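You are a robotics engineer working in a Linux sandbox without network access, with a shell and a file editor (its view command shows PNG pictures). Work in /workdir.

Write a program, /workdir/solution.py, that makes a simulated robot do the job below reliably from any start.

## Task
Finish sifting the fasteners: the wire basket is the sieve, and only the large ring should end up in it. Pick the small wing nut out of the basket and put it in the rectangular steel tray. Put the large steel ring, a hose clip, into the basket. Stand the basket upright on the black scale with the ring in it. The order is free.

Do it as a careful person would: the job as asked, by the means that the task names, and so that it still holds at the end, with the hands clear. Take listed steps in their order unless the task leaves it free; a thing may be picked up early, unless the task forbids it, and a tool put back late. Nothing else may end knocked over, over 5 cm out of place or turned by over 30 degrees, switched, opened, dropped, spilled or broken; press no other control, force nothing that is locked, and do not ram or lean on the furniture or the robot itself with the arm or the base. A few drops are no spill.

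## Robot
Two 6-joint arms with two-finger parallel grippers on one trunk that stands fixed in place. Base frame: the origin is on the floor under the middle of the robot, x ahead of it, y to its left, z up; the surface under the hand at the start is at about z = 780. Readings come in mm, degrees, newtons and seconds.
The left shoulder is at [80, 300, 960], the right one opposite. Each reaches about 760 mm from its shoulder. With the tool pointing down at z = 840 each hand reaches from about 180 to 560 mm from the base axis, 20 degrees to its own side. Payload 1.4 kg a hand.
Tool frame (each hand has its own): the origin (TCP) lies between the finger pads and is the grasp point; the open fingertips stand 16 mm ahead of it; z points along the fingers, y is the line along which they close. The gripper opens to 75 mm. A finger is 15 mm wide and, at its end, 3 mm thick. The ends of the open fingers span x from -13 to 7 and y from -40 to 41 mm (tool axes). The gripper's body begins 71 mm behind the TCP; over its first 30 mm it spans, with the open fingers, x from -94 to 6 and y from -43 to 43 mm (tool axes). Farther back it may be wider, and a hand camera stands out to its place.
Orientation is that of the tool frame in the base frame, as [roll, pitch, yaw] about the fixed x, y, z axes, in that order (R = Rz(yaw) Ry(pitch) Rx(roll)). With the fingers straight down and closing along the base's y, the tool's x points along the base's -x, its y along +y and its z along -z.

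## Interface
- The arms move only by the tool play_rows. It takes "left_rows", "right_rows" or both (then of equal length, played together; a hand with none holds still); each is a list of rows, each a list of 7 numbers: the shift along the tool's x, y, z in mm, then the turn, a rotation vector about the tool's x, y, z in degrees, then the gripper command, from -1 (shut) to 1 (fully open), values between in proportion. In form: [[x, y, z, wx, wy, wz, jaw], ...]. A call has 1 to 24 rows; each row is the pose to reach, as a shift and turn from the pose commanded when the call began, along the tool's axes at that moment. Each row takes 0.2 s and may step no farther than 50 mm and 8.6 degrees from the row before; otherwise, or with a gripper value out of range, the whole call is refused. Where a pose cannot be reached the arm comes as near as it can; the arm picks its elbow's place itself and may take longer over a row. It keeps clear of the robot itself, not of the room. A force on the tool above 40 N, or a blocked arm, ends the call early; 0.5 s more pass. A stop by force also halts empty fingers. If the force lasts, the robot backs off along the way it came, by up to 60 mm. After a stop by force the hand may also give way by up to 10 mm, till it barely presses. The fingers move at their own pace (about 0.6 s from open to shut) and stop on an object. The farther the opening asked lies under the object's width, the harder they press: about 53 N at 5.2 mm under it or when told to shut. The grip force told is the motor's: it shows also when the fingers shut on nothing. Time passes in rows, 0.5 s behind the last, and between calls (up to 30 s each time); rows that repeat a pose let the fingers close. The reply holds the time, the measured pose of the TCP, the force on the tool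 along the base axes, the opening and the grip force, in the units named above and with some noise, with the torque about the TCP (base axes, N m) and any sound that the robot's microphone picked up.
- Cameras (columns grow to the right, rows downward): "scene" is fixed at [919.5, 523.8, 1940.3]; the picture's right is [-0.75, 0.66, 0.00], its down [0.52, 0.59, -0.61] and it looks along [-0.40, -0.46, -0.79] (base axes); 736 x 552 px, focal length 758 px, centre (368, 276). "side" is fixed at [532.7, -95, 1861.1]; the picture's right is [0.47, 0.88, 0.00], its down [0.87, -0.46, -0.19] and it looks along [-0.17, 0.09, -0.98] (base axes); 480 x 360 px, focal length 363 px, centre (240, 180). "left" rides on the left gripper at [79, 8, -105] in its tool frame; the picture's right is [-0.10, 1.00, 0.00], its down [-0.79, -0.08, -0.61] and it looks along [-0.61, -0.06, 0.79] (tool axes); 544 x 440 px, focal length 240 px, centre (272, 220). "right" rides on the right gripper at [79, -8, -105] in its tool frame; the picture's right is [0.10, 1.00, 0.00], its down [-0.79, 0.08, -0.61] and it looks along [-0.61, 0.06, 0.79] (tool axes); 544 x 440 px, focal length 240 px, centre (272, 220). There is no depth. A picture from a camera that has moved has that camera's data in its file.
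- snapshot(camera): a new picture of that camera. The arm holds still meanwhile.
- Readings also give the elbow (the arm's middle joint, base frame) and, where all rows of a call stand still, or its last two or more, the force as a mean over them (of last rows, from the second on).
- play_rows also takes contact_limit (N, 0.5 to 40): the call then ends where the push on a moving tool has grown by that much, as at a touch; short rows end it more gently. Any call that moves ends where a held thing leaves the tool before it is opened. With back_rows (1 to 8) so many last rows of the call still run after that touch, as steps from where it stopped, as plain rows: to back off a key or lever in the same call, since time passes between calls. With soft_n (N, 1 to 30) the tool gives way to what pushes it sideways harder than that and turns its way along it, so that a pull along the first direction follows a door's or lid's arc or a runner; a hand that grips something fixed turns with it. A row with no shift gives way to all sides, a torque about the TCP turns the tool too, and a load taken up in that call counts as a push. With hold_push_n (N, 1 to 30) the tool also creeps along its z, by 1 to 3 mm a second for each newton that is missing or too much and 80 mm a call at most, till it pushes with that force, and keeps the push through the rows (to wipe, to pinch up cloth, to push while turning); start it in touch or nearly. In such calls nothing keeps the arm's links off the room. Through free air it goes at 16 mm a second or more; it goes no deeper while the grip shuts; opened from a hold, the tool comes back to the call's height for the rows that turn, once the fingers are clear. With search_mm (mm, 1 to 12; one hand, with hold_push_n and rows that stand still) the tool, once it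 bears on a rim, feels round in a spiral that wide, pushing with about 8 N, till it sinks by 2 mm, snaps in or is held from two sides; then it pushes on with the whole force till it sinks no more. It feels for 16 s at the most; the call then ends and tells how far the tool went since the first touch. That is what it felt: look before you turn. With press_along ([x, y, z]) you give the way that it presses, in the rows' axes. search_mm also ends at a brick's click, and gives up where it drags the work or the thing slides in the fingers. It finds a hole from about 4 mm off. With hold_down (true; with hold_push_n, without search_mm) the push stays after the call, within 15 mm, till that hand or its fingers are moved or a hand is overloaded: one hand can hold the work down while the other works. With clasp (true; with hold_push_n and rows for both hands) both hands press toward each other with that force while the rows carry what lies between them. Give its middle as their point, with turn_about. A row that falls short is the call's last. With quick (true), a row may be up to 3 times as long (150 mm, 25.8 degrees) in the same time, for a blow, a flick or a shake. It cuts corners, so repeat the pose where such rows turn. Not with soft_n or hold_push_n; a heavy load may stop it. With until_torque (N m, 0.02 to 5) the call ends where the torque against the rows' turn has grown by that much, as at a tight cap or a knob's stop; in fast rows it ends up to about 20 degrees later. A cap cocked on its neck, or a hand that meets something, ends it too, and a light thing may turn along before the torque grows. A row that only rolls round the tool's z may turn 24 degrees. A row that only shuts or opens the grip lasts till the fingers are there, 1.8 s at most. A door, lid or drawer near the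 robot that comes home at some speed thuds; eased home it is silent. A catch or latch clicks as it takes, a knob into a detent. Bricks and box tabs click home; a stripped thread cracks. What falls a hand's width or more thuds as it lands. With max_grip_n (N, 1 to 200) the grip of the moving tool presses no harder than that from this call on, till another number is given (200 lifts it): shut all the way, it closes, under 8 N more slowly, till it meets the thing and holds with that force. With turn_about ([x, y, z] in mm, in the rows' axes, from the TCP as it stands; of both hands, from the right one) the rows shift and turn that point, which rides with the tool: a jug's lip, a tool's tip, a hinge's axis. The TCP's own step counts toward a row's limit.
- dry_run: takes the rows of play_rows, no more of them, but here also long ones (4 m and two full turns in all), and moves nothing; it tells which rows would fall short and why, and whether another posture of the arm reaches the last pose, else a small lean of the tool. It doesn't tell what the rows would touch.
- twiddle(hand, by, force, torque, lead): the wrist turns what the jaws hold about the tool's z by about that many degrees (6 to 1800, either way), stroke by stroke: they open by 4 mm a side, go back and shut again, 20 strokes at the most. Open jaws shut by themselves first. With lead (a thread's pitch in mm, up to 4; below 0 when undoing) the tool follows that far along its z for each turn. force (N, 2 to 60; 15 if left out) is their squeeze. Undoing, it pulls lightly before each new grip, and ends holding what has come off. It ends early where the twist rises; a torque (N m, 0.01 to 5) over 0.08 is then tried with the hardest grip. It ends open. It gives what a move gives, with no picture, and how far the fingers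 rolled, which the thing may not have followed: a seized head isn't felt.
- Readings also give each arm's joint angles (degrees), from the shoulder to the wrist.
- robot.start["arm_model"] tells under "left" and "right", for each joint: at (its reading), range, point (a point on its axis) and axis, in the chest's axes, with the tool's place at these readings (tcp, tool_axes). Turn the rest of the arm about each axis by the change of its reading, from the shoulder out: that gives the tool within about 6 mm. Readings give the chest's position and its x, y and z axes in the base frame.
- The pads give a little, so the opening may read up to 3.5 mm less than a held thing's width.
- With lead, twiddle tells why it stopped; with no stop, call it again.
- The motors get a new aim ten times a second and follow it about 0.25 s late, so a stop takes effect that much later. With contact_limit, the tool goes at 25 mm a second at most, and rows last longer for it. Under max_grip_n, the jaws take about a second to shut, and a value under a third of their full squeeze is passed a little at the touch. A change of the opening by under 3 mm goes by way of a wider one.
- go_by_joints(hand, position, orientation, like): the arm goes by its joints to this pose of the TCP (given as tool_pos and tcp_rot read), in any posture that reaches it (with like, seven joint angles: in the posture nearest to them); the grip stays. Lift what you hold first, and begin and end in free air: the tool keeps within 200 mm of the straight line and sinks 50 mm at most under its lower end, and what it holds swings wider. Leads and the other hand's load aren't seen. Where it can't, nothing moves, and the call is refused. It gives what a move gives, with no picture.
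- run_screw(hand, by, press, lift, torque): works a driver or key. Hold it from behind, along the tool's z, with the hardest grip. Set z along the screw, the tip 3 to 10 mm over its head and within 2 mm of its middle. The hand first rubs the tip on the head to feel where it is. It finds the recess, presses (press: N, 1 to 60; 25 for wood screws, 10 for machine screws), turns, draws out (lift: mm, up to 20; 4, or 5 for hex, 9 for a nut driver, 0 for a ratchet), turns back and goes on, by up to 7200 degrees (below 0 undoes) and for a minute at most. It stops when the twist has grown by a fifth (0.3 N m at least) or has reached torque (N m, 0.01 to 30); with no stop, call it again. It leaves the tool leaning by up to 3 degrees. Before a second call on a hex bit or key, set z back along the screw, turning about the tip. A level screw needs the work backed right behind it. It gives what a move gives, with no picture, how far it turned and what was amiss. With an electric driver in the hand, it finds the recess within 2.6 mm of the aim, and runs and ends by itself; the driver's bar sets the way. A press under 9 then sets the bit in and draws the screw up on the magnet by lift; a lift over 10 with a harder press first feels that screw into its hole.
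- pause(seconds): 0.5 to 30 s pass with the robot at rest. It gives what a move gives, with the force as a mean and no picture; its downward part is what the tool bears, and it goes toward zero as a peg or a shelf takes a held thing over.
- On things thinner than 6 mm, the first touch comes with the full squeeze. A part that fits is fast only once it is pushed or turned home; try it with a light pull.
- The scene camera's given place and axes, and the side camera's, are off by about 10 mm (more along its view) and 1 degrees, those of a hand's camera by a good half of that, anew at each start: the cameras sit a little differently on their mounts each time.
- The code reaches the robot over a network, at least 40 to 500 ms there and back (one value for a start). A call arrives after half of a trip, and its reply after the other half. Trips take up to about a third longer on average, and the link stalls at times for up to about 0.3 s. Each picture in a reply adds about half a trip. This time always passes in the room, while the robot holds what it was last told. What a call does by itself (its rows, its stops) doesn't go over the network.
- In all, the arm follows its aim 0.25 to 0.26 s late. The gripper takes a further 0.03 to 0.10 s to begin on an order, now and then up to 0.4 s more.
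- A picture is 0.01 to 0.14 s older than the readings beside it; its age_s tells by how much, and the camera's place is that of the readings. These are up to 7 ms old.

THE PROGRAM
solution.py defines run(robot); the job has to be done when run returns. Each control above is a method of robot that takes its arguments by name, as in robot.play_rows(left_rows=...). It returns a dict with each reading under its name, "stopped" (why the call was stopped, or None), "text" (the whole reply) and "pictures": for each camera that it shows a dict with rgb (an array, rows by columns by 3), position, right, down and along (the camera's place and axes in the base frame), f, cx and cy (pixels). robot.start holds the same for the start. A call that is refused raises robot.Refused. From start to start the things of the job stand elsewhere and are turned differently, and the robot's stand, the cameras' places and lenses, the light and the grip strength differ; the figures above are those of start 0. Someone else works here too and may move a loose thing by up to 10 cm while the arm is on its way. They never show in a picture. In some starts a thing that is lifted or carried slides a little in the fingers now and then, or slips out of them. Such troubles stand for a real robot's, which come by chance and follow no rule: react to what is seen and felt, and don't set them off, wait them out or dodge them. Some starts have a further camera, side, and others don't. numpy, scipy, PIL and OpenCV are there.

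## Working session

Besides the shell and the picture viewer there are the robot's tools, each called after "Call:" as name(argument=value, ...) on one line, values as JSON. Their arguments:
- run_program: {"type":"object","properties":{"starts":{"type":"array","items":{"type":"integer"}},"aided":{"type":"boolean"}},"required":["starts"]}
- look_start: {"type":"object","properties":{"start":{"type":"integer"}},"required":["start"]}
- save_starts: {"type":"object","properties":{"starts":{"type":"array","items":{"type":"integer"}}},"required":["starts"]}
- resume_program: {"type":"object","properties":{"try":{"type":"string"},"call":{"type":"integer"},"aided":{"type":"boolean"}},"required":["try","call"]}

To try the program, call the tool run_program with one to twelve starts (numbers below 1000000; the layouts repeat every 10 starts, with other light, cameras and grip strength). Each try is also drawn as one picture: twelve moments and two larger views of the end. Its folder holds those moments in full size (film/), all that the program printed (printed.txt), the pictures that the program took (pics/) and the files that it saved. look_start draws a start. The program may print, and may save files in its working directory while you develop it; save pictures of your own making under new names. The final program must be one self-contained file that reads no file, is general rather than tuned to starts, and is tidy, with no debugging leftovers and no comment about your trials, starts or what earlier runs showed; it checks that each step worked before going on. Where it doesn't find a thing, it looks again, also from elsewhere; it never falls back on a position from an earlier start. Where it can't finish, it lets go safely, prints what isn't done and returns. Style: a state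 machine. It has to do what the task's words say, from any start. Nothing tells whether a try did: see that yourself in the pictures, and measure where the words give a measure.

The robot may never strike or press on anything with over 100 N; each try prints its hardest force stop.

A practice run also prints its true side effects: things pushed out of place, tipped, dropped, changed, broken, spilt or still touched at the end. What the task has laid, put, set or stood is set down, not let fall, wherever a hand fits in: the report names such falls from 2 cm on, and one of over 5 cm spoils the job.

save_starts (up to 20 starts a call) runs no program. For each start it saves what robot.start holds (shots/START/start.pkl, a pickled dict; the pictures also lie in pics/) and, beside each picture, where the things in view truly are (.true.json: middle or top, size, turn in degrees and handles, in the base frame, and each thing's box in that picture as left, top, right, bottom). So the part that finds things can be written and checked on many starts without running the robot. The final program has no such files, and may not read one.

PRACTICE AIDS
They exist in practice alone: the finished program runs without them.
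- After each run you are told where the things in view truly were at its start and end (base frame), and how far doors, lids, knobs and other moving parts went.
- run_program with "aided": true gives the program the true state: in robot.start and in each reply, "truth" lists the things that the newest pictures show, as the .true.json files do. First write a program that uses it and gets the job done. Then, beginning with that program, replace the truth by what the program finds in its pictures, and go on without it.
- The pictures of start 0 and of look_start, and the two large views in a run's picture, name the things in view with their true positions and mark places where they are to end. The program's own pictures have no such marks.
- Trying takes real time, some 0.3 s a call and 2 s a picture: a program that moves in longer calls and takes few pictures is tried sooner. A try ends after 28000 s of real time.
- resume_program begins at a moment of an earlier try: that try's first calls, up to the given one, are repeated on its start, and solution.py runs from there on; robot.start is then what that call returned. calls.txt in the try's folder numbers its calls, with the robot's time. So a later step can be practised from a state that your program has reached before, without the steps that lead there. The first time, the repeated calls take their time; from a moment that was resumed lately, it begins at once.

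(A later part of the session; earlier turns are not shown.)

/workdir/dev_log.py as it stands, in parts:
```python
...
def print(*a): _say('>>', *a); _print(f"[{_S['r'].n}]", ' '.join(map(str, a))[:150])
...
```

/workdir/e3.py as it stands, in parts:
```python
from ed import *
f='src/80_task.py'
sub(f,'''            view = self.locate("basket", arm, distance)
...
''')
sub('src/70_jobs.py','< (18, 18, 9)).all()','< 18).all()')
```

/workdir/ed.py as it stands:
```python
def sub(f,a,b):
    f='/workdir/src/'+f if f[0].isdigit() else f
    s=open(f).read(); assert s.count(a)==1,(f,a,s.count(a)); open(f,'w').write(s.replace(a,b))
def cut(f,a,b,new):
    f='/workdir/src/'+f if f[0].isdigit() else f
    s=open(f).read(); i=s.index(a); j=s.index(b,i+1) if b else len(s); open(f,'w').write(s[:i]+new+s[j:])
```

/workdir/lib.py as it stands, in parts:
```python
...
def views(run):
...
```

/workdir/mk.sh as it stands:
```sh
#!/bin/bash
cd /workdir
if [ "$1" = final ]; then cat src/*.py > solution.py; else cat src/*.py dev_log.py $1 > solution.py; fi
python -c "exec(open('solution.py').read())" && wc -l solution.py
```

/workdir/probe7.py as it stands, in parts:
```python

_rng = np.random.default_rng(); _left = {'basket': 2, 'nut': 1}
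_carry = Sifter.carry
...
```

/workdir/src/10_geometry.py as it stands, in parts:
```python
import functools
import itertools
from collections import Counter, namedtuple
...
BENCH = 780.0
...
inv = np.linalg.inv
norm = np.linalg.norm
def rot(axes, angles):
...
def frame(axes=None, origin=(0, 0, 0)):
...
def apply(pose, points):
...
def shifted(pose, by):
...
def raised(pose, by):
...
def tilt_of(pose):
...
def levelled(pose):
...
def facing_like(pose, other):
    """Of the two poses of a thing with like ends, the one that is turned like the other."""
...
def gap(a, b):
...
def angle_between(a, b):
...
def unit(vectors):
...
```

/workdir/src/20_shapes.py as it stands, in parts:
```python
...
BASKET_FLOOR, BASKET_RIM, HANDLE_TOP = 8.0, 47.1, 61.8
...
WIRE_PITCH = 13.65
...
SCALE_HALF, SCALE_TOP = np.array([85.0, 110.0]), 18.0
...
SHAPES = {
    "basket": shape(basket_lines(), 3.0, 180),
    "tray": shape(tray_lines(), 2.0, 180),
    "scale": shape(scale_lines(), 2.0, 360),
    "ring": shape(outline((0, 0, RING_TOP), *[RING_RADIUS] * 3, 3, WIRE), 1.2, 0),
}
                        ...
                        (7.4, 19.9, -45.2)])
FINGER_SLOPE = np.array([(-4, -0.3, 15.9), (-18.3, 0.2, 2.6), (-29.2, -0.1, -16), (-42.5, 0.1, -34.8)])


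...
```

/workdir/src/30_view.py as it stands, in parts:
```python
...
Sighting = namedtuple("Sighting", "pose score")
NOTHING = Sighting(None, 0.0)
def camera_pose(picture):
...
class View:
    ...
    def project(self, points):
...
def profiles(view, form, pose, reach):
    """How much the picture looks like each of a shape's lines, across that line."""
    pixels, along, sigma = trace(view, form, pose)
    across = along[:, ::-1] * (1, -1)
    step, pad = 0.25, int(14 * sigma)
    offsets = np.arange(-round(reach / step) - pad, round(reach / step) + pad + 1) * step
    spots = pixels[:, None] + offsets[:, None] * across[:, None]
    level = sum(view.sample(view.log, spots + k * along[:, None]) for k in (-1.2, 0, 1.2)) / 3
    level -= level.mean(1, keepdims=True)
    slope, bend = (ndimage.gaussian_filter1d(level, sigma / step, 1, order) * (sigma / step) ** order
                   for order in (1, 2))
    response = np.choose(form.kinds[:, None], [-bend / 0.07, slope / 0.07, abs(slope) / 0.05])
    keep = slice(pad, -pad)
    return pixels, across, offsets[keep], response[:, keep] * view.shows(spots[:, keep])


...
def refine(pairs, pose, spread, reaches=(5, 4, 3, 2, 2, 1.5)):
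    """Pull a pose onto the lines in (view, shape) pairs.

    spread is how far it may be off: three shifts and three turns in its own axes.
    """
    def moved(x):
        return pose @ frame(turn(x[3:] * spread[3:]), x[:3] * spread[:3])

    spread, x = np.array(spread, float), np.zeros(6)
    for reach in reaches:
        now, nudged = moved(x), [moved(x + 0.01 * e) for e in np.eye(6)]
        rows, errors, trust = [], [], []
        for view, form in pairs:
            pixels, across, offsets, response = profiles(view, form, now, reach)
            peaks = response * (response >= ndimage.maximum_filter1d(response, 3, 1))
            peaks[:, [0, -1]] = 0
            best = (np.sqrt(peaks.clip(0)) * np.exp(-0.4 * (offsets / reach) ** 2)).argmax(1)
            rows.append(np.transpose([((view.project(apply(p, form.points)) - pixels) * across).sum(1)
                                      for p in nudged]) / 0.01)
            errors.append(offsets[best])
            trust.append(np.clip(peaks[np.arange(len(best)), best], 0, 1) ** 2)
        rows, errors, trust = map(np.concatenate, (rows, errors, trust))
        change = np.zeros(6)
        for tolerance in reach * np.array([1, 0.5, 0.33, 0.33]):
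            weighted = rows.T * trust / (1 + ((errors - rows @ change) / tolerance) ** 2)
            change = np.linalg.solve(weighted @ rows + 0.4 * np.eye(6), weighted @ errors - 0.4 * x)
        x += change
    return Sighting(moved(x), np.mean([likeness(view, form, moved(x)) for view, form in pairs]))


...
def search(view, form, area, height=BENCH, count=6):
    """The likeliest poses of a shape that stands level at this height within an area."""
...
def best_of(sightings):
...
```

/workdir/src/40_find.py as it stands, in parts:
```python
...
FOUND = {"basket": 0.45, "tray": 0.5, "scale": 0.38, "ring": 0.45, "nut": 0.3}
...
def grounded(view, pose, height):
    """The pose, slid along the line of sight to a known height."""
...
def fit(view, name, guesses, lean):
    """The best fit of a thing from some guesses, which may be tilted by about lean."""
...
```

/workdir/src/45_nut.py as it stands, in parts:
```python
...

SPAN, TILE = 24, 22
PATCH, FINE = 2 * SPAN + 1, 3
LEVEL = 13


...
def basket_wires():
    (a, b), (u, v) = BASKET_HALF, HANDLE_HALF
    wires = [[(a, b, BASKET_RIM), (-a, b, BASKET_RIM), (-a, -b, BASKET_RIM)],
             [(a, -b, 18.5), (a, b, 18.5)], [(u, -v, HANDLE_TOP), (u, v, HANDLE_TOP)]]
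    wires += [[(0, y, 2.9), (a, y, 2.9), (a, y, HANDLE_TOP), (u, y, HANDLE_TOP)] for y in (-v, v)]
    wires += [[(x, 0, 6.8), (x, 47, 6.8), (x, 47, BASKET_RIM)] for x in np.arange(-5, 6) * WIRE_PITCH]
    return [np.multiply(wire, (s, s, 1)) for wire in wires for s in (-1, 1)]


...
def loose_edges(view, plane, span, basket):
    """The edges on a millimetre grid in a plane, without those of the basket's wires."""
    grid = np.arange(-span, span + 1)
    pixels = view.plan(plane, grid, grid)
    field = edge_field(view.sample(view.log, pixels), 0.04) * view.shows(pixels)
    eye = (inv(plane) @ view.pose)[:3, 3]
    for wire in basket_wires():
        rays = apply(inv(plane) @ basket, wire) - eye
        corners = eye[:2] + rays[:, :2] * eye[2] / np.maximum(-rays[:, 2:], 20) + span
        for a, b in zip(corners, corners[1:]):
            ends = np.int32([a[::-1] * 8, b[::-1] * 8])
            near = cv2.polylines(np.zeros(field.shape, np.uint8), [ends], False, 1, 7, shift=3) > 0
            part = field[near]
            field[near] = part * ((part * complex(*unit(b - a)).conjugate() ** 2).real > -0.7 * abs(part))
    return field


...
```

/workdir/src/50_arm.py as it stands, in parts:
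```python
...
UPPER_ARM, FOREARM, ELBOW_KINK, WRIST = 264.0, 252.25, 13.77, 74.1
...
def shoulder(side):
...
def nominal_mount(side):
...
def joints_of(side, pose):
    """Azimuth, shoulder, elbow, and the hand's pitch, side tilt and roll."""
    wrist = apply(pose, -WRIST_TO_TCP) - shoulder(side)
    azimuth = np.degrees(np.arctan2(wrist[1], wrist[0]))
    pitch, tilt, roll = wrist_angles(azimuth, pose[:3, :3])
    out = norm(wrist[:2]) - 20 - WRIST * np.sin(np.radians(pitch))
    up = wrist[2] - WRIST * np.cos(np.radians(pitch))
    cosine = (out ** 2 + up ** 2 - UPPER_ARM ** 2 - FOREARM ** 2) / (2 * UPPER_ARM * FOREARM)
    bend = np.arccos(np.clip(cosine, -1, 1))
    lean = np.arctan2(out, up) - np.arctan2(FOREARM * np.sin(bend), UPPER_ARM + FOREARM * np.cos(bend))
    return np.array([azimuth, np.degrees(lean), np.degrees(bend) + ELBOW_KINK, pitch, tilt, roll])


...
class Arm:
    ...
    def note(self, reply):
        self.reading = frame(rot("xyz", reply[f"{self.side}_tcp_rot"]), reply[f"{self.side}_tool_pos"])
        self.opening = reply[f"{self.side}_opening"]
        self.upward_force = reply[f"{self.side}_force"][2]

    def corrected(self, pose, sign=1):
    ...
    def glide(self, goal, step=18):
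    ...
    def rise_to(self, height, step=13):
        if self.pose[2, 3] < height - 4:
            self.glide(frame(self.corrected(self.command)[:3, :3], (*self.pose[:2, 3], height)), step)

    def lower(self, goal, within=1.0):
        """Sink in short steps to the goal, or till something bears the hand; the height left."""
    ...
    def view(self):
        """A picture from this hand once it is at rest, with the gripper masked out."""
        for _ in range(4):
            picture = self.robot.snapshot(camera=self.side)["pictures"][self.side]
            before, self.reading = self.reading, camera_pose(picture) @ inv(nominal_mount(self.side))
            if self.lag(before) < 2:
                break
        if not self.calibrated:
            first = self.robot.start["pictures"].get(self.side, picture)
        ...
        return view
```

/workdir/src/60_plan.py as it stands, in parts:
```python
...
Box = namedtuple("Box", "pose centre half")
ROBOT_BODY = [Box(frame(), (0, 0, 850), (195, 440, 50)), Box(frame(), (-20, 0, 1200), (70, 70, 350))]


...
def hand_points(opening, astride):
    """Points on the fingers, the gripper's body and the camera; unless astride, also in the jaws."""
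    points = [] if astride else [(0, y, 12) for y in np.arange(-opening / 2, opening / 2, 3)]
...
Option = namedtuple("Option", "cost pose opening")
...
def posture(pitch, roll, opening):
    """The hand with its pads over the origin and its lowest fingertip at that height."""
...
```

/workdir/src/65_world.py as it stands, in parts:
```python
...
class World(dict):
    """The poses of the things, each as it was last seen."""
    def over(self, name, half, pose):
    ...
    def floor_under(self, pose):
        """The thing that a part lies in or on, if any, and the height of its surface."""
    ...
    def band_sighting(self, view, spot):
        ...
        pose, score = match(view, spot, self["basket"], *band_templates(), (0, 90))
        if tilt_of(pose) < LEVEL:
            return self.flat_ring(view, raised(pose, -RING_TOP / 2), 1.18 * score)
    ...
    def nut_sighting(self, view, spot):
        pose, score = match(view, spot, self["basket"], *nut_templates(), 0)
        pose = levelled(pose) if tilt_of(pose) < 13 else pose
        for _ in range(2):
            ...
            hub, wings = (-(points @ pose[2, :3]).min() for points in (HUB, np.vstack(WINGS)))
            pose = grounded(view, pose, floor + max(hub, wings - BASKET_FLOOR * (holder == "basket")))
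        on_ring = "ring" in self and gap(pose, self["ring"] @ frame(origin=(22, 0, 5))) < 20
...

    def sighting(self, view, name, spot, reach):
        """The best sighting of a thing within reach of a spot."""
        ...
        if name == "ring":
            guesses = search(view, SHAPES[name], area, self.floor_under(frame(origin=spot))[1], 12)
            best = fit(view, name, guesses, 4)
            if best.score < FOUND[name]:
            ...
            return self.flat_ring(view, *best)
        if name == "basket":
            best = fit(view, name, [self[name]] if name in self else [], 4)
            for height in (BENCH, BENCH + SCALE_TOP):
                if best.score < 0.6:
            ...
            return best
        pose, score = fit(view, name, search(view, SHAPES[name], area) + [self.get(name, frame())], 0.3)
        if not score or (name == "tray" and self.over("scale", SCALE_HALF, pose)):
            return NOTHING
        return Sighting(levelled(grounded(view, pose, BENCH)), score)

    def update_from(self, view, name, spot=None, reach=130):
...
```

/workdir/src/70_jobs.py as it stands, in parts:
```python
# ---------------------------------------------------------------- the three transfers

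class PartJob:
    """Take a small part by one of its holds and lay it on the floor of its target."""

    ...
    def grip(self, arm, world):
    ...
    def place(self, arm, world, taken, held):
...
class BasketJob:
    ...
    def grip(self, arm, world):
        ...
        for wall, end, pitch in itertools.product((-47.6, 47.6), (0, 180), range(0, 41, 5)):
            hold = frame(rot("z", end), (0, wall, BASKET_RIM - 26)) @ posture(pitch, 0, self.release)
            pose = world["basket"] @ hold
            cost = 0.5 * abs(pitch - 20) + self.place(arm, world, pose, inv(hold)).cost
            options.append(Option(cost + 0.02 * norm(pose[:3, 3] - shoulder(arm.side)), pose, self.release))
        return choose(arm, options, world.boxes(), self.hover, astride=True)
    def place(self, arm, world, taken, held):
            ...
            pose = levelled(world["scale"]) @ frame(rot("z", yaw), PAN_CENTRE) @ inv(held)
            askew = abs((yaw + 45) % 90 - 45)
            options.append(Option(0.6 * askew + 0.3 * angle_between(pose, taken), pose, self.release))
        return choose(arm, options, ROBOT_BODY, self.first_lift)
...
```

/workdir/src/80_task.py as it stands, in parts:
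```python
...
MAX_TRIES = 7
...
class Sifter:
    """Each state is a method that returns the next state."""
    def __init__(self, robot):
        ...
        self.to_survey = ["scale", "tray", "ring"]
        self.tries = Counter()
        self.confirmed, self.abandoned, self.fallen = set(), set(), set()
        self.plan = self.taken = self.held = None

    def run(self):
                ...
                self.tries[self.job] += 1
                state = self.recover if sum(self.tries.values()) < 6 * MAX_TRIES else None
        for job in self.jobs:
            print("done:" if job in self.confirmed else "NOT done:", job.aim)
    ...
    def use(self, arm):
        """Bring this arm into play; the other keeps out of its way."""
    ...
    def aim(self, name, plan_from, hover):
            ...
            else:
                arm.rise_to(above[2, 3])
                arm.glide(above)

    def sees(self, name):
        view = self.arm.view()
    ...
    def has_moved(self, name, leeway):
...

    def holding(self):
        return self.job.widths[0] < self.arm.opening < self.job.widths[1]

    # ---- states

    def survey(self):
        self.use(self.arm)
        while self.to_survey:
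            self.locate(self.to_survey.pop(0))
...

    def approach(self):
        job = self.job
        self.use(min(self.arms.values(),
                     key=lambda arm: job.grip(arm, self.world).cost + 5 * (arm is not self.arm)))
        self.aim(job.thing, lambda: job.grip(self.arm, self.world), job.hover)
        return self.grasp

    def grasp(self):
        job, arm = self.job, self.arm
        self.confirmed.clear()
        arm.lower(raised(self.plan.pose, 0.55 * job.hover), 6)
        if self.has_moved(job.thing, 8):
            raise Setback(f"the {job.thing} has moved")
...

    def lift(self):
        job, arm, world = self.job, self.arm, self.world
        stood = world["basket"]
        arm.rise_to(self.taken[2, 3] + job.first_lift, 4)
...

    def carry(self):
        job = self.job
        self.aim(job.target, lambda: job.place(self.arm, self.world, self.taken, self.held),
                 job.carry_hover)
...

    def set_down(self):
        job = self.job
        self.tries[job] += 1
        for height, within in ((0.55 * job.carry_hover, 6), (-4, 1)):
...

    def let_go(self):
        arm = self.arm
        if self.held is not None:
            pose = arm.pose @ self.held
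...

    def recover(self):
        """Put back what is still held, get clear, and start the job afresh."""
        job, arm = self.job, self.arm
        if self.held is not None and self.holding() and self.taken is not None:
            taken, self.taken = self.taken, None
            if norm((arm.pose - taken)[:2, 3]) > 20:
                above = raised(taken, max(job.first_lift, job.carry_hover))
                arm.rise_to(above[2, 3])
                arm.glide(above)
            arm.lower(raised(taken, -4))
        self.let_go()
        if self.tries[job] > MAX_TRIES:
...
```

```bash
cd /workdir && grep -n "not where" -B16 -A12 runs/022_start32/log.txt | cut -c1-170
```

```text
201-[188 231s] lower left -0.7 xy [ 0.5 -0.4] ang 0.7 lean 20 yaw -94 67.9/1.9 58.4/2.4 55.8/1.2 53.7/1.9
202-[189 233s] jaw 0 -> 3.5
203-[189 233s] == lift:basket
204-[192 237s] glide err [-0.5  0.1 -1. ] 56.0/-4.2 81.2/-4.8 94.1/-6.6
205-[193 237s] view#39 left [348.9 171.7 873.7] open 3.5 drift  1.2
206-[193 237s]    see scale 0.46 [416.9 216.8 780. ] yaw -89 tilt 0.0 err [-3.1 -3.2] tyaw -90.0
207-[193 237s]    see basket 0.71 [393.9 166.1 833.8] yaw 86 tilt 3.4 err [-4.1 -3.9] tyaw -95.0
208-[193 237s] == carry:basket
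209-[194 238s] glide err [-1.4 -1.9  6.9] 86.2/-3.0
210-[195 238s] view#40 left [385.7 216.6 866.3] open 3.5 drift  1.1
211-[195 238s]    see basket 0.73 [431.7 215.6 827.2] yaw 92 tilt 2.4 err [-2.3 -1.4] tyaw -89.0
212-[195 238s]    see scale 0.54 [452.  146.4 780. ] yaw -177 tilt 0.0 err [ 32.  -73.6] tyaw -90.0
213-[197 241s] glide err [ 1.1  2.4 -1.5] 83.4/-3.1 77.8/-4.1
214-[198 241s] view#41 left [405.9 130.3 858.1] open 3.5 drift  1.8
215-[198 241s]    see basket 0.72 [451.9 129.8 818.9] yaw 93 tilt 2.3 err [-3.1 -2.2] tyaw -88.0
216-[198 241s]    see scale nothing
217:[198 241s] >> carry: the scale is not where it was
218-[198 241s] == recover:basket
219-[200 243s] glide err [ 0.8 -0.1 -2.1] 87.9/-5.1 92.9/-4.9
220-[201 245s] glide err [ 1.7 -4.3  8.9] 104.0/-4.0
221-[207 250s] lower left 4.0 xy [ 3.4 -1.4] ang 0.5 lean 19 yaw -94 91.6/-1.4 73.8/-0.4 58.0/-0.6 54.8/0.7 53.4/2.4 53.1/4.0
222-[208 252s] jaw 30 -> 29.4
223-[210 254s] glide err [-1.2  0.6 -1.5] 74.4/-3.2 103.5/-1.8
224-[210 254s] == survey:basket
225-[210 254s] == inspect:basket
226-[213 258s] view#42 left [ 355.4  197.4 1018.1] open 75.0 drift  1.8
227-[213 258s]    see basket 0.77 [403.7 169.4 795.3] yaw 86 tilt 0.7 err [0.7 1.4] tyaw -95.0
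228-[213 258s]    see scale 0.66 [419.  222.4 780. ] yaw -89 tilt 0.0 err [-1.   2.4] tyaw -90.0
229-[213 258s] == approach:basket
```

```bash
cd /workdir && cat sv.py | head -20; python sv.py 022_start32 40 41
```

```text
from lib import *
# sv.py run idx...   draws the views with their sightings
V=views(sys.argv[1]); ims=[]
for i in map(int,sys.argv[2:]):
    e=V[i]; it=[]
    for name,p,sc,*_ in e['seen']:
        if p is None: continue
        P=np.vstack([HUB[::2],*WINGS]) if name=='nut' else SHAPES[name].points
        if name=='ring': P=np.vstack([P[::2],[(r,0,10) for r in(32,35,38)]])
        it.append((apply(p,P),(0,255,0) if sc>=FOUND[name] else (0,0,255)))
    e['v'].rgb=255*(e['v'].rgb/255)**.8
    im=draw(e['v'],it)[:340]; cv2.putText(im,f"{i} {e['tag']}",(2,332),0,.5,(0,255,255)); ims.append(im)
import os
if os.path.exists('view/a.png'): os.remove('view/a.png')
mont(ims,'view/a.png',min(3,len(ims)))
```

View /workdir/view/a.png

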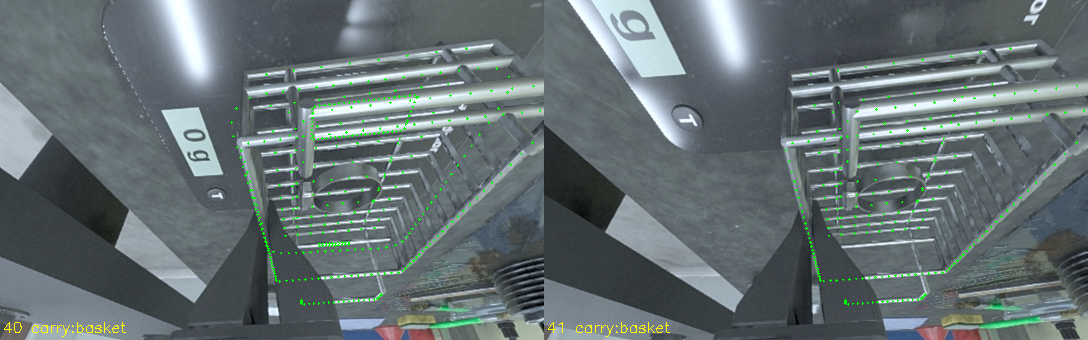

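```bash
cd /workdir && cat > e4.py <<'E'
from ed import *
f='src/65_world.py'
sub(f,'''        pose, score = fit(view, name, search(view, SHAPES[name], area) + [self.get(name, frame())], 0.3)
        if not score or (name == "tray" and self.over("scale", SCALE_HALF, pose)):
            return NOTHING
        return Sighting(levelled(grounded(view, pose, BENCH)), score)
''','''        guesses = search(view, SHAPES[name], area) + known
        return best_of(self.bench_sighting(view, name, guess) for guess in guesses)
''')
sub(f,'''        if name == "basket":
            best = fit(view, name, [self[name]] if name in self else [], 4)
''','''        known = [self[name]] if name in self else []
        if name == "basket":
            best = fit(view, name, known, 4)
''')
sub(f,'''    def sighting(self, view, name, spot, reach):''','''    def bench_sighting(self, view, name, guess):
        """The tray or the scale; standing where it was last seen counts in its favour."""
        pose, score = fit(view, name, [guess], 0.3)
        if not score or (name == "tray" and self.over("scale", SCALE_HALF, pose)):
            return NOTHING
        pose = levelled(grounded(view, pose, BENCH))
        was = facing_like(self.get(name, frame()), pose)
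        return Sighting(pose, score * (1.3 if gap(pose, was) + angle_between(pose, was) < 22 else 1))

    def sighting(self, view, name, spot, reach):''')
f='src/80_task.py'
sub(f,'''        self.use(min(self.arms.values(),
                     key=lambda arm: job.grip(arm, self.world).cost + 5 * (arm is not self.arm)))
''','''        costs = {arm: job.grip(arm, self.world).cost + 5 * (arm is not self.arm)
                 for arm in self.arms.values()}
        if min(costs.values()) == np.inf:
            print(f"neither hand can get at the {job.thing} for now")
            self.tries[job] += 2
            return self.next_job
        self.use(min(costs, key=costs.get))
''')
sub(f,'self.has_moved(job.thing, 8)','self.has_moved(job.thing, 8 + 5 * self.tries[job])')
E
python e4.py; cat > t29.py <<'E'
from lib import *
rng=np.random.default_rng(int(sys.argv[1])); n=bad=0
for d in sorted(glob.glob('runs/021_start*')+glob.glob('runs/022_start3[29]'))[int(sys.argv[1])::2]:
    for i,e in enumerate(views(d[5:])):
        if e['tag'] not in ('carry:nut','set_down:nut','carry:basket','set_down:basket'): continue
        name='tray' if 'nut' in e['tag'] else 'scale'; t=e['truth']['drain tray' if name=='tray' else 'parts scale']
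        if norm(e['world'][name][:2,3]-t['centre'][:2])>20: continue
        for k in range(2):
            W=World(e['world']); off=k*rot('z',90*rng.integers(4))@(rng.uniform(45,90),0,0)
            W[name]=W[name]@frame(origin=off)
            p,s=W.sighting(e['v'],name,W[name][:3,3],130); n+=1
            err=norm(p[:2,3]-t['centre'][:2]) if s else -1
            if s<FOUND[name] or err>18: bad+=1; print(d[5:],i,e['tag'],round(e['tool'][2,3]-BENCH),off[:2].round(),round(s,2),round(err))
print(n,bad)
E
(python t29.py 0 & python t29.py 1; wait) 2>&1 | sort | tail -50
```

```text
022_start39 15 carry:nut 100 [ 0. 66.] 0.58 26
74 0
86 1
```

```bash
cd /workdir && sed "s/_left = {'basket': 2, 'nut': 1}/_left = {'nut': 1}/" probe7.py > probe8.py && cat >> probe8.py <<'E'
_init = Sifter.__init__
def init(m, robot):
    _init(m, robot); m.jobs = [m.jobs[0], m.jobs[2], m.jobs[1]]; m.rota = itertools.cycle(m.jobs); m.job = next(m.rota)
Sifter.__init__ = init
E
./mk.sh probe8.py
```

```text
1447 solution.py
```

Call:
run_program(starts=[33,34,35,36,38,31], aided=true)

```text
start 33: the program ran to its end; ended at 332 s after 189 calls; force stops 0; side effects: wing nut was dropped, not set down; wing nut was let fall 7 cm into its place; picture: runs/023_start33/film.png
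truly, at the start (base frame, mm): wing nut middle [500.0, 50.0, 798.0], turned -90.0 degrees; drain tray middle [464.0, -224.0, 791.0], turned -167.0 degrees; hose clip middle [375.0, -16.0, 786.0], turned -85.0 degrees; wire basket middle [500.0, 50.0, 811.0], turned -90.0 degrees; parts scale pan top [538.0, 270.0, 798.0], turned -90.0 degrees; parts scale tare button middle [434.0, 215.0, 799.0], slid to -0.0 (shut 0.0, open 2.0); parts scale middle [520.0, 270.0, 789.0], turned -90.0 degrees
truly, at the end (base frame, mm): wing nut middle [455.0, -222.0, 789.0], turned -145.0 degrees; drain tray middle [464.0, -224.0, 791.0], turned -167.0 degrees; hose clip middle [540.0, 274.0, 812.0], turned -97.0 degrees; wire basket middle [541.0, 272.0, 829.0], turned -88.0 degrees; parts scale pan top [538.0, 270.0, 798.0], turned -90.0 degrees; parts scale tare button middle [434.0, 215.0, 799.0], slid to -0.0 (shut 0.0, open 2.0); vice jaw middle [319.0, -690.0, 850.0], slid to 0.0 (shut 0.0, open 80.0); vice screw bar middle [245.0, -690.0, 826.0], turned to 0.0 degrees (shut 0.0, open 200.0); parts scale middle [520.0, 270.0, 789.0], turned -90.0 degrees
truly, parts that move: parts scale tare button slides from 0 (shut) to 2 (open) mm: -0 at the start, -0 to -0 on the way, -0 at the end; vice jaw slides from 0 (shut) to 80 (open) mm: 0 at the start, 0 to 0 on the way, 0 at the end; vice screw bar turns from 0 (shut) to 200 (open) degrees: 0 at the start, 0 to 0 on the way, 0 at the end
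[63] carry: probe drop nut at 1.0: [445.0, -206.0, 789.0] tilt 114 opening 0.0
[189] done: the wing nut in the tray
[189] done: the basket upright on the scale
[189] done: the ring in the basket
calls 189 views 39 t 332 cpu 38

start 34: the program ran to its end; ended at 251 s after 162 calls; force stops 0; side effects: wing nut was dropped, not set down; wing nut was let fall 7 cm into its place; picture: runs/023_start34/film.png
truly, at the start (base frame, mm): wing nut middle [450.0, -50.0, 798.0], turned -90.0 degrees; drain tray middle [493.0, -321.0, 791.0], turned 62.0 degrees; hose clip middle [294.0, 144.0, 786.0], turned -154.0 degrees; wire basket middle [450.0, -50.0, 811.0], turned -90.0 degrees; parts scale pan top [488.0, 170.0, 798.0], turned -90.0 degrees; parts scale tare button middle [384.0, 115.0, 799.0], slid to -0.0 (shut 0.0, open 2.0); parts scale middle [470.0, 170.0, 789.0], turned -90.0 degrees
truly, at the end (base frame, mm): wing nut middle [506.0, -221.0, 795.0], turned 130.0 degrees; drain tray middle [493.0, -321.0, 791.0], turned 62.0 degrees; hose clip middle [497.0, 178.0, 812.0], turned 153.0 degrees; wire basket middle [491.0, 174.0, 829.0], turned -91.0 degrees; parts scale pan top [488.0, 170.0, 798.0], turned -90.0 degrees; parts scale tare button middle [384.0, 115.0, 799.0], slid to -0.0 (shut 0.0, open 2.0); parts scale middle [470.0, 170.0, 789.0], turned -90.0 degrees
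truly, parts that move: parts scale tare button slides from 0 (shut) to 2 (open) mm: -0 at the start, -0 to -0 on the way, -0 at the end; top spares chest drawer slides from 0 (shut) to 315 (open) mm: 0 at the start, 0 to 0 on the way, 0 at the end
[60] carry: probe drop nut at 0.6: [506.0, -221.0, 795.0] tilt 63 opening 0.0
[65] neither hand can get at the nut for now
[153] neither hand can get at the nut for now
[160] neither hand can get at the nut for now
[162] done: the wing nut in the tray
[162] done: the basket upright on the scale
[162] done: the ring in the basket
calls 162 views 33 t 250 cpu 71

start 35: the program ran to its end; ended at 223 s after 173 calls; force stops 0; side effects: none; picture: runs/023_start35/film.png
truly, at the start (base frame, mm): wing nut middle [400.0, 0.0, 798.0], turned -90.0 degrees; drain tray middle [438.0, -259.0, 791.0], turned -97.0 degrees; hose clip middle [252.0, 161.0, 786.0], turned -22.0 degrees; wire basket middle [400.0, 0.0, 811.0], turned -90.0 degrees; parts scale pan top [438.0, 220.0, 798.0], turned -90.0 degrees; parts scale tare button middle [334.0, 165.0, 799.0], slid to -0.0 (shut 0.0, open 2.0); parts scale middle [420.0, 220.0, 789.0], turned -90.0 degrees; rusty flat bar middle [768.0, -240.0, 785.0], turned -152.0 degrees; pale bristled brush middle [793.0, -274.0, 841.0], turned 54.0 degrees; dark bristled brush middle [815.0, -401.0, 786.0], turned 163.0 degrees; rag middle [608.0, -652.0, 783.0], its own corners [[497.0, -552.0, 783.0], [506.0, -756.0, 783.0], [711.0, -748.0, 783.0], [703.0, -544.0, 784.0]], 100% lying open
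truly, at the end (base frame, mm): wing nut middle [432.0, -258.0, 794.0], turned -95.0 degrees; drain tray middle [438.0, -259.0, 791.0], turned -97.0 degrees; hose clip middle [446.0, 222.0, 812.0], turned 69.0 degrees; wire basket middle [440.0, 222.0, 829.0], turned -90.0 degrees; parts scale pan top [438.0, 220.0, 798.0], turned -90.0 degrees; parts scale tare button middle [334.0, 165.0, 799.0], slid to -0.0 (shut 0.0, open 2.0); parts scale middle [420.0, 220.0, 789.0], turned -90.0 degrees; vice jaw middle [220.0, -740.0, 850.0], slid to 0.0 (shut 0.0, open 80.0); vice screw bar middle [145.0, -740.0, 826.0], turned to 0.0 degrees (shut 0.0, open 200.0); sooty piston middle [645.0, 450.0, 819.0], turned -50.0 degrees
truly, parts that move: parts scale tare button slides from 0 (shut) to 2 (open) mm: -0 at the start, -0 to -0 on the way, -0 at the end; vice jaw slides from 0 (shut) to 80 (open) mm: 0 at the start, 0 to 0 on the way, 0 at the end; vice screw bar turns from 0 (shut) to 200 (open) degrees: 0 at the start, 0 to 0 on the way, 0 at the end
[52] carry: probe drop nut at 0.8: [433.0, -198.0, 794.0] tilt 0 opening 0.0
[173] done: the wing nut in the tray
[173] done: the basket upright on the scale
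[173] done: the ring in the basket
calls 173 views 36 t 223 cpu 30

start 36: the program ran to its end; ended at 259 s after 181 calls; force stops 0; side effects: none; picture: runs/023_start36/film.png
truly, at the start (base frame, mm): wing nut middle [450.0, 0.0, 798.0], turned -90.0 degrees; drain tray middle [396.0, -302.0, 791.0], turned -95.0 degrees; hose clip middle [358.0, -64.0, 786.0], turned 84.0 degrees; wire basket middle [450.0, 0.0, 811.0], turned -90.0 degrees; parts scale pan top [488.0, 220.0, 798.0], turned -90.0 degrees; parts scale tare button middle [384.0, 165.0, 799.0], slid to -0.0 (shut 0.0, open 2.0); parts scale middle [470.0, 220.0, 789.0], turned -90.0 degrees
truly, at the end (base frame, mm): wing nut middle [401.0, -306.0, 789.0], turned 53.0 degrees; drain tray middle [396.0, -302.0, 791.0], turned -95.0 degrees; hose clip middle [498.0, 227.0, 812.0], turned 90.0 degrees; wire basket middle [491.0, 223.0, 829.0], turned -89.0 degrees; parts scale pan top [488.0, 220.0, 798.0], turned -90.0 degrees; parts scale tare button middle [384.0, 165.0, 799.0], slid to -0.0 (shut 0.0, open 2.0); parts scale middle [470.0, 220.0, 789.0], turned -90.0 degrees; vice jaw middle [269.0, -740.0, 850.0], slid to 0.0 (shut 0.0, open 80.0); vice screw bar middle [195.0, -740.0, 826.0], turned to 0.0 degrees (shut 0.0, open 200.0)
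truly, parts that move: parts scale tare button slides from 0 (shut) to 2 (open) mm: -0 at the start, -0 to -0 on the way, -0 at the end; vice jaw slides from 0 (shut) to 80 (open) mm: 0 at the start, 0 to 0 on the way, 0 at the end; vice screw bar turns from 0 (shut) to 200 (open) degrees: 0 at the start, 0 to 0 on the way, 0 at the end
[55] carry: probe drop nut at 0.7: [417.0, -263.0, 789.0] tilt 114 opening 0.0
[181] done: the wing nut in the tray
[181] done: the basket upright on the scale
[181] done: the ring in the basket
calls 181 views 36 t 259 cpu 36

start 38: the program ran to its end; ended at 358 s after 220 calls; force stops 0; side effects: none; picture: runs/023_start38/film.png
truly, at the start (base frame, mm): wing nut middle [500.0, -50.0, 798.0], turned -90.0 degrees; drain tray middle [442.0, -304.0, 791.0], turned -1.0 degrees; hose clip middle [391.0, -117.0, 786.0], turned 132.0 degrees; wire basket middle [500.0, -50.0, 811.0], turned -90.0 degrees; parts scale pan top [538.0, 170.0, 798.0], turned -90.0 degrees; parts scale tare button middle [434.0, 115.0, 799.0], slid to -0.0 (shut 0.0, open 2.0); parts scale middle [520.0, 170.0, 789.0], turned -90.0 degrees
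truly, at the end (base frame, mm): wing nut middle [443.0, -302.0, 794.0], turned -89.0 degrees; drain tray middle [442.0, -304.0, 791.0], turned -1.0 degrees; hose clip middle [541.0, 172.0, 812.0], turned -173.0 degrees; wire basket middle [542.0, 172.0, 829.0], turned -89.0 degrees; parts scale pan top [538.0, 170.0, 798.0], turned -90.0 degrees; parts scale tare button middle [434.0, 115.0, 799.0], slid to -0.0 (shut 0.0, open 2.0); parts scale middle [520.0, 170.0, 789.0], turned -90.0 degrees; vice jaw middle [320.0, -790.0, 850.0], slid to 0.0 (shut 0.0, open 80.0); vice screw bar middle [245.0, -790.0, 826.0], turned to 0.0 degrees (shut 0.0, open 200.0)
truly, parts that move: parts scale tare button slides from 0 (shut) to 2 (open) mm: -0 at the start, -0 to -0 on the way, -0 at the end; vice jaw slides from 0 (shut) to 80 (open) mm: 0 at the start, 0 to 0 on the way, 0 at the end; vice screw bar turns from 0 (shut) to 200 (open) degrees: 0 at the start, 0 to 0 on the way, 0 at the end; top spares chest drawer slides from 0 (shut) to 315 (open) mm: 0 at the start, 0 to 0 on the way, 0 at the end
[69] carry: probe drop nut at 0.6: [496.0, -174.0, 786.0] tilt 90 opening 0.0
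[92] carry: the right arm stopped: stopped in row 2 (right hand): the held thing left the tool; the commanded pose is now the measured one
[220] done: the wing nut in the tray
[220] done: the basket upright on the scale
[220] done: the ring in the basket
calls 220 views 47 t 358 cpu 46

start 31: the program ran to its end; ended at 267 s after 191 calls; force stops 0; side effects: none; picture: runs/023_start31/film.png
truly, at the start (base frame, mm): wing nut middle [450.0, 0.0, 798.0], turned -90.0 degrees; drain tray middle [372.0, -209.0, 791.0], turned -174.0 degrees; hose clip middle [326.0, -25.0, 786.0], turned 17.0 degrees; wire basket middle [450.0, 0.0, 811.0], turned -90.0 degrees; parts scale pan top [488.0, 220.0, 798.0], turned -90.0 degrees; parts scale tare button middle [384.0, 165.0, 799.0], slid to -0.0 (shut 0.0, open 2.0); parts scale middle [470.0, 220.0, 789.0], turned -90.0 degrees
truly, at the end (base frame, mm): wing nut middle [370.0, -209.0, 794.0], turned 2.0 degrees; drain tray middle [372.0, -209.0, 791.0], turned -174.0 degrees; hose clip middle [496.0, 226.0, 812.0], turned 53.0 degrees; wire basket middle [492.0, 223.0, 829.0], turned -90.0 degrees; parts scale pan top [488.0, 220.0, 798.0], turned -90.0 degrees; parts scale tare button middle [384.0, 165.0, 799.0], slid to -0.0 (shut 0.0, open 2.0); parts scale middle [470.0, 220.0, 789.0], turned -90.0 degrees; vice screw bar middle [195.0, -740.0, 826.0], turned to 0.0 degrees (shut 0.0, open 200.0)
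truly, parts that move: parts scale tare button slides from 0 (shut) to 2 (open) mm: -0 at the start, -0 to -0 on the way, -0 at the end; vice screw bar turns from 0 (shut) to 200 (open) degrees: 0 at the start, 0 to 0 on the way, 0 at the end
[53] carry: probe drop nut at 0.5: [352.0, -112.0, 790.0] tilt 0 opening 0.0
[100] grasp: the basket has moved
[146] grasp: the ring has moved
[191] done: the wing nut in the tray
[191] done: the basket upright on the scale
[191] done: the ring in the basket
calls 191 views 43 t 267 cpu 54
```

```bash
cd /workdir && awk '/probe drop nut/{p=1} p' runs/023_start33/log.txt | grep -v "see " | head -24 | cut -c1-150; ./mk.sh final; awk 'length>100{print FILENAME": "FNR": "length}' src/*.py | tr '\n' ';'; python -m pyflakes solution.py 2>&1 | head; python - <<'E'
import re,collections
s=open('/workdir/solution.py').read()
c=collections.Counter(re.findall(r'[A-Za-z_]\w*',re.sub(r'""".*?"""|#[^\n]*','',s,flags=re.S)))
import ast
names=set()
for n in ast.walk(ast.parse(s)):
    if isinstance(n,(ast.FunctionDef,ast.ClassDef)): names.add(n.name)
    if isinstance(n,ast.Name) and isinstance(n.ctx,ast.Store): names.add(n.id)
    if isinstance(n,ast.Attribute) and isinstance(n.ctx,ast.Store): names.add(n.attr)
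    if isinstance(n,ast.FunctionDef):
        used={m.id for m in ast.walk(n) if isinstance(m,ast.Name)}
        for a in n.args.args:
            if a.arg not in used and a.arg!='self': print('unused arg',n.name,a.arg)
print([n for n in names if c[n]<2])
E
```

```text
[63 110s] >> carry: probe drop nut at 1.0: [445.0, -206.0, 789.0] tilt 114 opening 0.0
[63 110s] == recover:nut
[64 111s] jaw 32 -> 32.0
[65 112s] glide err [-1.5  0.  -2.9] 102.1/-2.3
[65 112s] == survey:nut
[65 112s] == inspect:nut
[68 118s] view#14 right [ 471.4 -224.1  902.3] open 75.0 drift  0.9
[68 118s] == approach:nut
[70 128s] view#15 right [ 450.7 -207.5  879.4] open 34.4 drift  0.8
[70 128s] == grasp:nut cost 2
[72 132s] lower left 4.7 xy [-0.2  0.1] ang 1.1 lean 10 yaw 51 85.7/2.6 67.6/2.5
[74 132s] view#16 right [ 446.  -207.6  846.5] open 34.4 drift  2.0 0.1
[82 145s] lower left 0.7 xy [-0.1  0.1] ang 0.7 lean 10 yaw 51 49.9/2.3 32.1/1.2 23.7/1.4 20.6/1.8 20.4/3.9 20.3/5.4 20.1/6.0 19.7/6.2
[83 145s]    truth nut [444.0, -203.0, 790.0] -144.0 101
[83 148s] jaw 0 -> 11.4
[83 148s] == lift:nut
[86 153s] glide err [1.7 0.4 2.7] 20.6/1.9 31.2/-3.1 44.3/-1.9
[86 153s] == carry:nut
[87 154s] glide err [-0.5  1.1 -3.3] 92.4/-3.6
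[88 156s] glide err [2.1 0.6 9.3] 104.9/-2.0
[89 156s] view#17 right [ 462.7 -221.7  884.8] open 11.2 drift  0.6
[89 156s] == set_down:nut cost 1
[92 161s] lower left -1.0 xy [0.9 0.3] ang 0.5 lean 10 yaw 45 90.7/1.5 72.6/1.8 60.4/1.9
[93 161s] view#18 right [ 462.1 -225.   840.2] open 11.2 drift  0.6
1364 solution.py
src/20_shapes.py: 90: 103;src/30_view.py: 69: 101;src/30_view.py: 128: 102;src/45_nut.py: 28: 102;src/45_nut.py: 90: 106;src/50_arm.py: 44: 103;src/50_arm.py: 67: 103;src/50_arm.py: 166: 102;src/50_arm.py: 193: 101;src/60_plan.py: 5: 101;src/60_plan.py: 28: 101;src/65_world.py: 53: 102;src/65_world.py: 67: 101;src/65_world.py: 85: 104;src/70_jobs.py: 85: 101;src/70_jobs.py: 88: 108;src/70_jobs.py: 96: 102;
python3.13: No module named pyflakes
unused arg misfit part
unused arg holds tilt
[]
```

```bash
cd /workdir && cat > e5.py <<'E'
from ed import *
f='src/10_geometry.py'
sub(f,'import functools\n','''"""Sift the fasteners: wing nut into the tray, ring into the basket, basket onto the scale.

A state machine (Sifter) takes each of the three transfers through the same states:

    survey -> inspect -> approach -> grasp -> lift -> carry -> set_down -> inspect

When inspect sees that a transfer is done, next_job picks another, and withdraw parks the arms
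once all three have been seen done since the last grasp. A step that fails leads to recover,
which lets go safely and has the things looked for afresh.

Things are found by fitting their outlines to the pictures. The fixed cameras only suggest where
to look; every grasp and placement goes by the camera of the hand that makes it.
"""

import functools
''')
f='src/20_shapes.py'
sub(f,'''FINGER_SLOPE = np.array([(-4, -0.3, 15.9), (-18.3, 0.2, 2.6), (-29.2, -0.1, -16), (-42.5, 0.1, -34.8)])''',
'''FINGER_SLOPE = np.array([(-4, -0.3, 15.9), (-18.3, 0.2, 2.6), (-29.2, -0.1, -16),
                         (-42.5, 0.1, -34.8)])''')
f='src/30_view.py'
sub(f,'''    slope, bend = (ndimage.gaussian_filter1d(level, sigma / step, 1, order) * (sigma / step) ** order
                   for order in (1, 2))''','''    blur = sigma / step
    slope, bend = (ndimage.gaussian_filter1d(level, blur, 1, order) * blur ** order
                   for order in (1, 2))''')
sub(f,'''            rows.append(np.transpose([((view.project(apply(p, form.points)) - pixels) * across).sum(1)
                                      for p in nudged]) / 0.01)''','''            shifts = np.array([view.project(apply(p, form.points)) for p in nudged]) - pixels
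            rows.append((shifts * across).sum(2).T / 0.01)''')
f='src/45_nut.py'
sub(f,'''    wires += [[(x, 0, 6.8), (x, 47, 6.8), (x, 47, BASKET_RIM)] for x in np.arange(-5, 6) * WIRE_PITCH]''',
'''    wires += [[(x, 0, 6.8), (x, 47, 6.8), (x, 47, BASKET_RIM)]
              for x in np.arange(-5, 6) * WIRE_PITCH]''')
sub(f,'''            part = field[near]
            field[near] = part * ((part * complex(*unit(b - a)).conjugate() ** 2).real > -0.7 * abs(part))''',
'''            relative = field[near] * complex(*unit(b - a)).conjugate() ** 2
            field[near] *= relative.real > -0.7 * abs(relative)''')
sub(f,'''SPAN, TILE = 24, 22
PATCH, FINE = 2 * SPAN + 1, 3
LEVEL = 13
''','''SPAN, TILE = 24, 22  # half the width of a template, and of the area that it is slid over
PATCH, FINE = 2 * SPAN + 1, 3
LEVEL = 13  # a part that seems tilted by less than this lies flat
''')
f='src/50_arm.py'
sub(f,'''    lean = np.arctan2(out, up) - np.arctan2(FOREARM * np.sin(bend), UPPER_ARM + FOREARM * np.cos(bend))''',
'''    lean = np.arctan2(out, up) - np.arctan2(np.sin(bend), UPPER_ARM / FOREARM + np.cos(bend))''')
sub(f,'''        self.reading = frame(rot("xyz", reply[f"{self.side}_tcp_rot"]), reply[f"{self.side}_tool_pos"])''',
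'''        self.reading = frame(rot("xyz", reply[f"{self.side}_tcp_rot"]),
                             reply[f"{self.side}_tool_pos"])''')
sub(f,'''            self.glide(frame(self.corrected(self.command)[:3, :3], (*self.pose[:2, 3], height)), step)''',
'''            axes = self.corrected(self.command)[:3, :3]
            self.glide(frame(axes, (*self.pose[:2, 3], height)), step)

    def carry_to(self, goal):
        self.rise_to(goal[2, 3])
        self.glide(goal)''')
sub(f,'''            before, self.reading = self.reading, camera_pose(picture) @ inv(nominal_mount(self.side))''',
'''            before = self.reading
            self.reading = camera_pose(picture) @ inv(nominal_mount(self.side))''')
f='src/60_plan.py'
sub(f,'''ROBOT_BODY = [Box(frame(), (0, 0, 850), (195, 440, 50)), Box(frame(), (-20, 0, 1200), (70, 70, 350))]''',
'''ROBOT_BODY = [Box(frame(), (0, 0, 850), (195, 440, 50)),
              Box(frame(), (-20, 0, 1200), (70, 70, 350))]''')
sub(f,'''"""Points on the fingers, the gripper's body and the camera; unless astride, also in the jaws."""''',
'''"""Points on the fingers, gripper and camera; unless astride, also between the jaws."""''')
f='src/65_world.py'
sub(f,'tilt_of(pose) < 13','tilt_of(pose) < LEVEL')
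sub(f,'''            pose = grounded(view, pose, floor + max(hub, wings - BASKET_FLOOR * (holder == "basket")))''',
'''            between_wires = BASKET_FLOOR if holder == "basket" else 0
            pose = grounded(view, pose, floor + max(hub, wings - between_wires))''')
sub(f,'''        return Sighting(pose, score * (1.3 if gap(pose, was) + angle_between(pose, was) < 22 else 1))''',
'''        unmoved = gap(pose, was) + angle_between(pose, was) < 22
        return Sighting(pose, 1.3 * score if unmoved else score)''')
sub(f,'''            guesses = search(view, SHAPES[name], area, self.floor_under(frame(origin=spot))[1], 12)
            best = fit(view, name, guesses, 4)''','''            floor = self.floor_under(frame(origin=spot))[1]
            best = fit(view, name, search(view, SHAPES[name], area, floor, 12), 4)''')
f='src/70_jobs.py'
sub(f,'''            hold = frame(rot("z", end), (0, wall, BASKET_RIM - 26)) @ posture(pitch, 0, self.release)
            pose = world["basket"] @ hold
            cost = 0.5 * abs(pitch - 20) + self.place(arm, world, pose, inv(hold)).cost
            options.append(Option(cost + 0.02 * norm(pose[:3, 3] - shoulder(arm.side)), pose, self.release))''',
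'''            base = frame(rot("z", end), (0, wall, BASKET_RIM - 26))
            hold = base @ posture(pitch, 0, self.release)
            pose = world["basket"] @ hold
            cost = (0.5 * abs(pitch - 20) + 0.02 * norm(pose[:3, 3] - shoulder(arm.side))
                    + self.place(arm, world, pose, inv(hold)).cost)
            options.append(Option(cost, pose, self.release))''')
sub(f,'''            askew = abs((yaw + 45) % 90 - 45)
            options.append(Option(0.6 * askew + 0.3 * angle_between(pose, taken), pose, self.release))''',
'''            cost = 0.6 * abs((yaw + 45) % 90 - 45) + 0.3 * angle_between(pose, taken)
            options.append(Option(cost, pose, self.release))''')
sub(f,'''the three transfers
''','''the three transfers
# hover, first_lift, carry_hover: heights before the grasp, after it, and over the target.
# widths: the openings that mean the thing is held. leeway: how far the target may have shifted.
''')
f='src/80_task.py'
sub(f,'''        self.tries = Counter()
''','''        self.tries = Counter()
        self.stuck = 0
''')
sub(f,'''                state = self.recover if sum(self.tries.values()) < 6 * MAX_TRIES else None
''','''                self.stuck = self.stuck + 1 if state in (self.recover, self.withdraw) else 0
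                state = self.recover if self.stuck < 4 else None
''')
sub(f,'''                arm.rise_to(above[2, 3])
                arm.glide(above)

    def sees''','''                arm.carry_to(above)

    def sees''')
sub(f,'''        """Put back what is still held, get clear, and start the job afresh."""
        job, arm = self.job, self.arm
        if self.held is not None and self.holding() and self.taken is not None:
            taken, self.taken = self.taken, None
            if norm((arm.pose - taken)[:2, 3]) > 20:
                above = raised(taken, max(job.first_lift, job.carry_hover))
                arm.rise_to(above[2, 3])
                arm.glide(above)
            arm.lower(raised(taken, -4))
''','''        """Put back what is still held, or failing that set it straight down; then start afresh."""
        job, arm = self.job, self.arm
        if self.held is not None and self.holding() and self.stuck < 2:
            rest = raised(arm.pose, (self.taken - arm.pose)[2, 3]) if self.stuck else self.taken
            if norm((arm.pose - rest)[:2, 3]) > 20:
                arm.carry_to(raised(rest, max(job.first_lift, job.carry_hover)))
            arm.lower(raised(rest, -4))
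''')
sub(f,'''    def survey(self):
''','''    def survey(self):
        """Look once at everything that a hand must keep clear of."""
''')
sub(f,'''    def approach(self):
''','''    def approach(self):
        """Bring the handier arm over the thing; one that is hemmed in waits for the other jobs."""
''')
sub(f,'''    def grasp(self):
''','''    def grasp(self):
        """Go down, with a last look on the way, and feel that the fingers hold the thing."""
''')
sub(f,'''    def lift(self):
''','''    def lift(self):
        """Raise the thing a little; see how the basket hangs, or that it has stayed behind."""
''')
sub(f,'''    def carry(self):
''','''    def carry(self):
        """Bring the thing over its place."""
''')
sub(f,'''    def set_down(self):
''','''    def set_down(self):
        """Lower the thing till its target bears it, and let go."""
''')
s=open(f).read()
a=s.index('    def let_go(self):'); b=s.index('    def recover(self):')
lg=s[a:b].replace('''    def let_go(self):
''','''    def let_go(self):
        """Open and rise. A thing that has slipped out is yet to be set down, wherever it fell."""
'''); s=s[:a]+s[b:]
s=s.replace('    # ---- states\n',lg+'    # ---- states\n').replace('    def holding(self):','    # ---- the grip\n\n    def holding(self):')
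open(f,'w').write(s)
E
python e5.py && ./mk.sh final && awk 'length>100{print FILENAME": "FNR": "length}' src/*.py; cp -r src bak/src_024; cp solution.py bak/final_024.py; sed -n '/the state machine/,$p' solution.py | sed -n '1,45p'
```

```text
1403 solution.py
src/65_world.py: 87: 104
    """A step did not work; the state machine looks again and retries."""


def shoulder(side):
    return np.array([60.0, 300 * SIGN[side], 960])


def nominal_mount(side):
    s = SIGN[side]
    return camera_pose({"right": (-0.0975 * s, 0.9952, 0), "down": (-0.787, -0.0771 * s, -0.6122),
                        "along": (-0.6093, -0.0596 * s, 0.7907), "position": (79, 7.8 * s, -104.7)})


def pointing_down(yaw, pitch=0, roll=0):
    """Tool axes; with pitch the fingers point away from the hand's camera."""
    return rot("ZYX", (yaw, 180 - pitch, roll))


def wrist_angles(azimuth, axes):
    m = rot("z", -azimuth) @ axes
    return np.degrees([np.arctan2(m[0, 2], m[2, 2]) % (2 * np.pi),
                       np.arcsin(np.clip(-m[1, 2], -1, 1)), np.arctan2(m[1, 0], m[1, 1])])


def joints_of(side, pose):
    """Azimuth, shoulder, elbow, and the hand's pitch, side tilt and roll."""
    wrist = apply(pose, -WRIST_TO_TCP) - shoulder(side)
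    azimuth = np.degrees(np.arctan2(wrist[1], wrist[0]))
    pitch, tilt, roll = wrist_angles(azimuth, pose[:3, :3])
    out = norm(wrist[:2]) - 20 - WRIST * np.sin(np.radians(pitch))
    up = wrist[2] - WRIST * np.cos(np.radians(pitch))
    cosine = (out ** 2 + up ** 2 - UPPER_ARM ** 2 - FOREARM ** 2) / (2 * UPPER_ARM * FOREARM)
    bend = np.arccos(np.clip(cosine, -1, 1))
    lean = np.arctan2(out, up) - np.arctan2(np.sin(bend), UPPER_ARM / FOREARM + np.cos(bend))
    return np.array([azimuth, np.degrees(lean), np.degrees(bend) + ELBOW_KINK, pitch, tilt, roll])


def hand_axes(joints):
    return rot("z", joints[0]) @ rot("YXZ", joints[3:])


class Arm:
    """One arm. Poses are true ones: the readings, corrected by what its camera has seen."""

    def __init__(self, robot, side):
```

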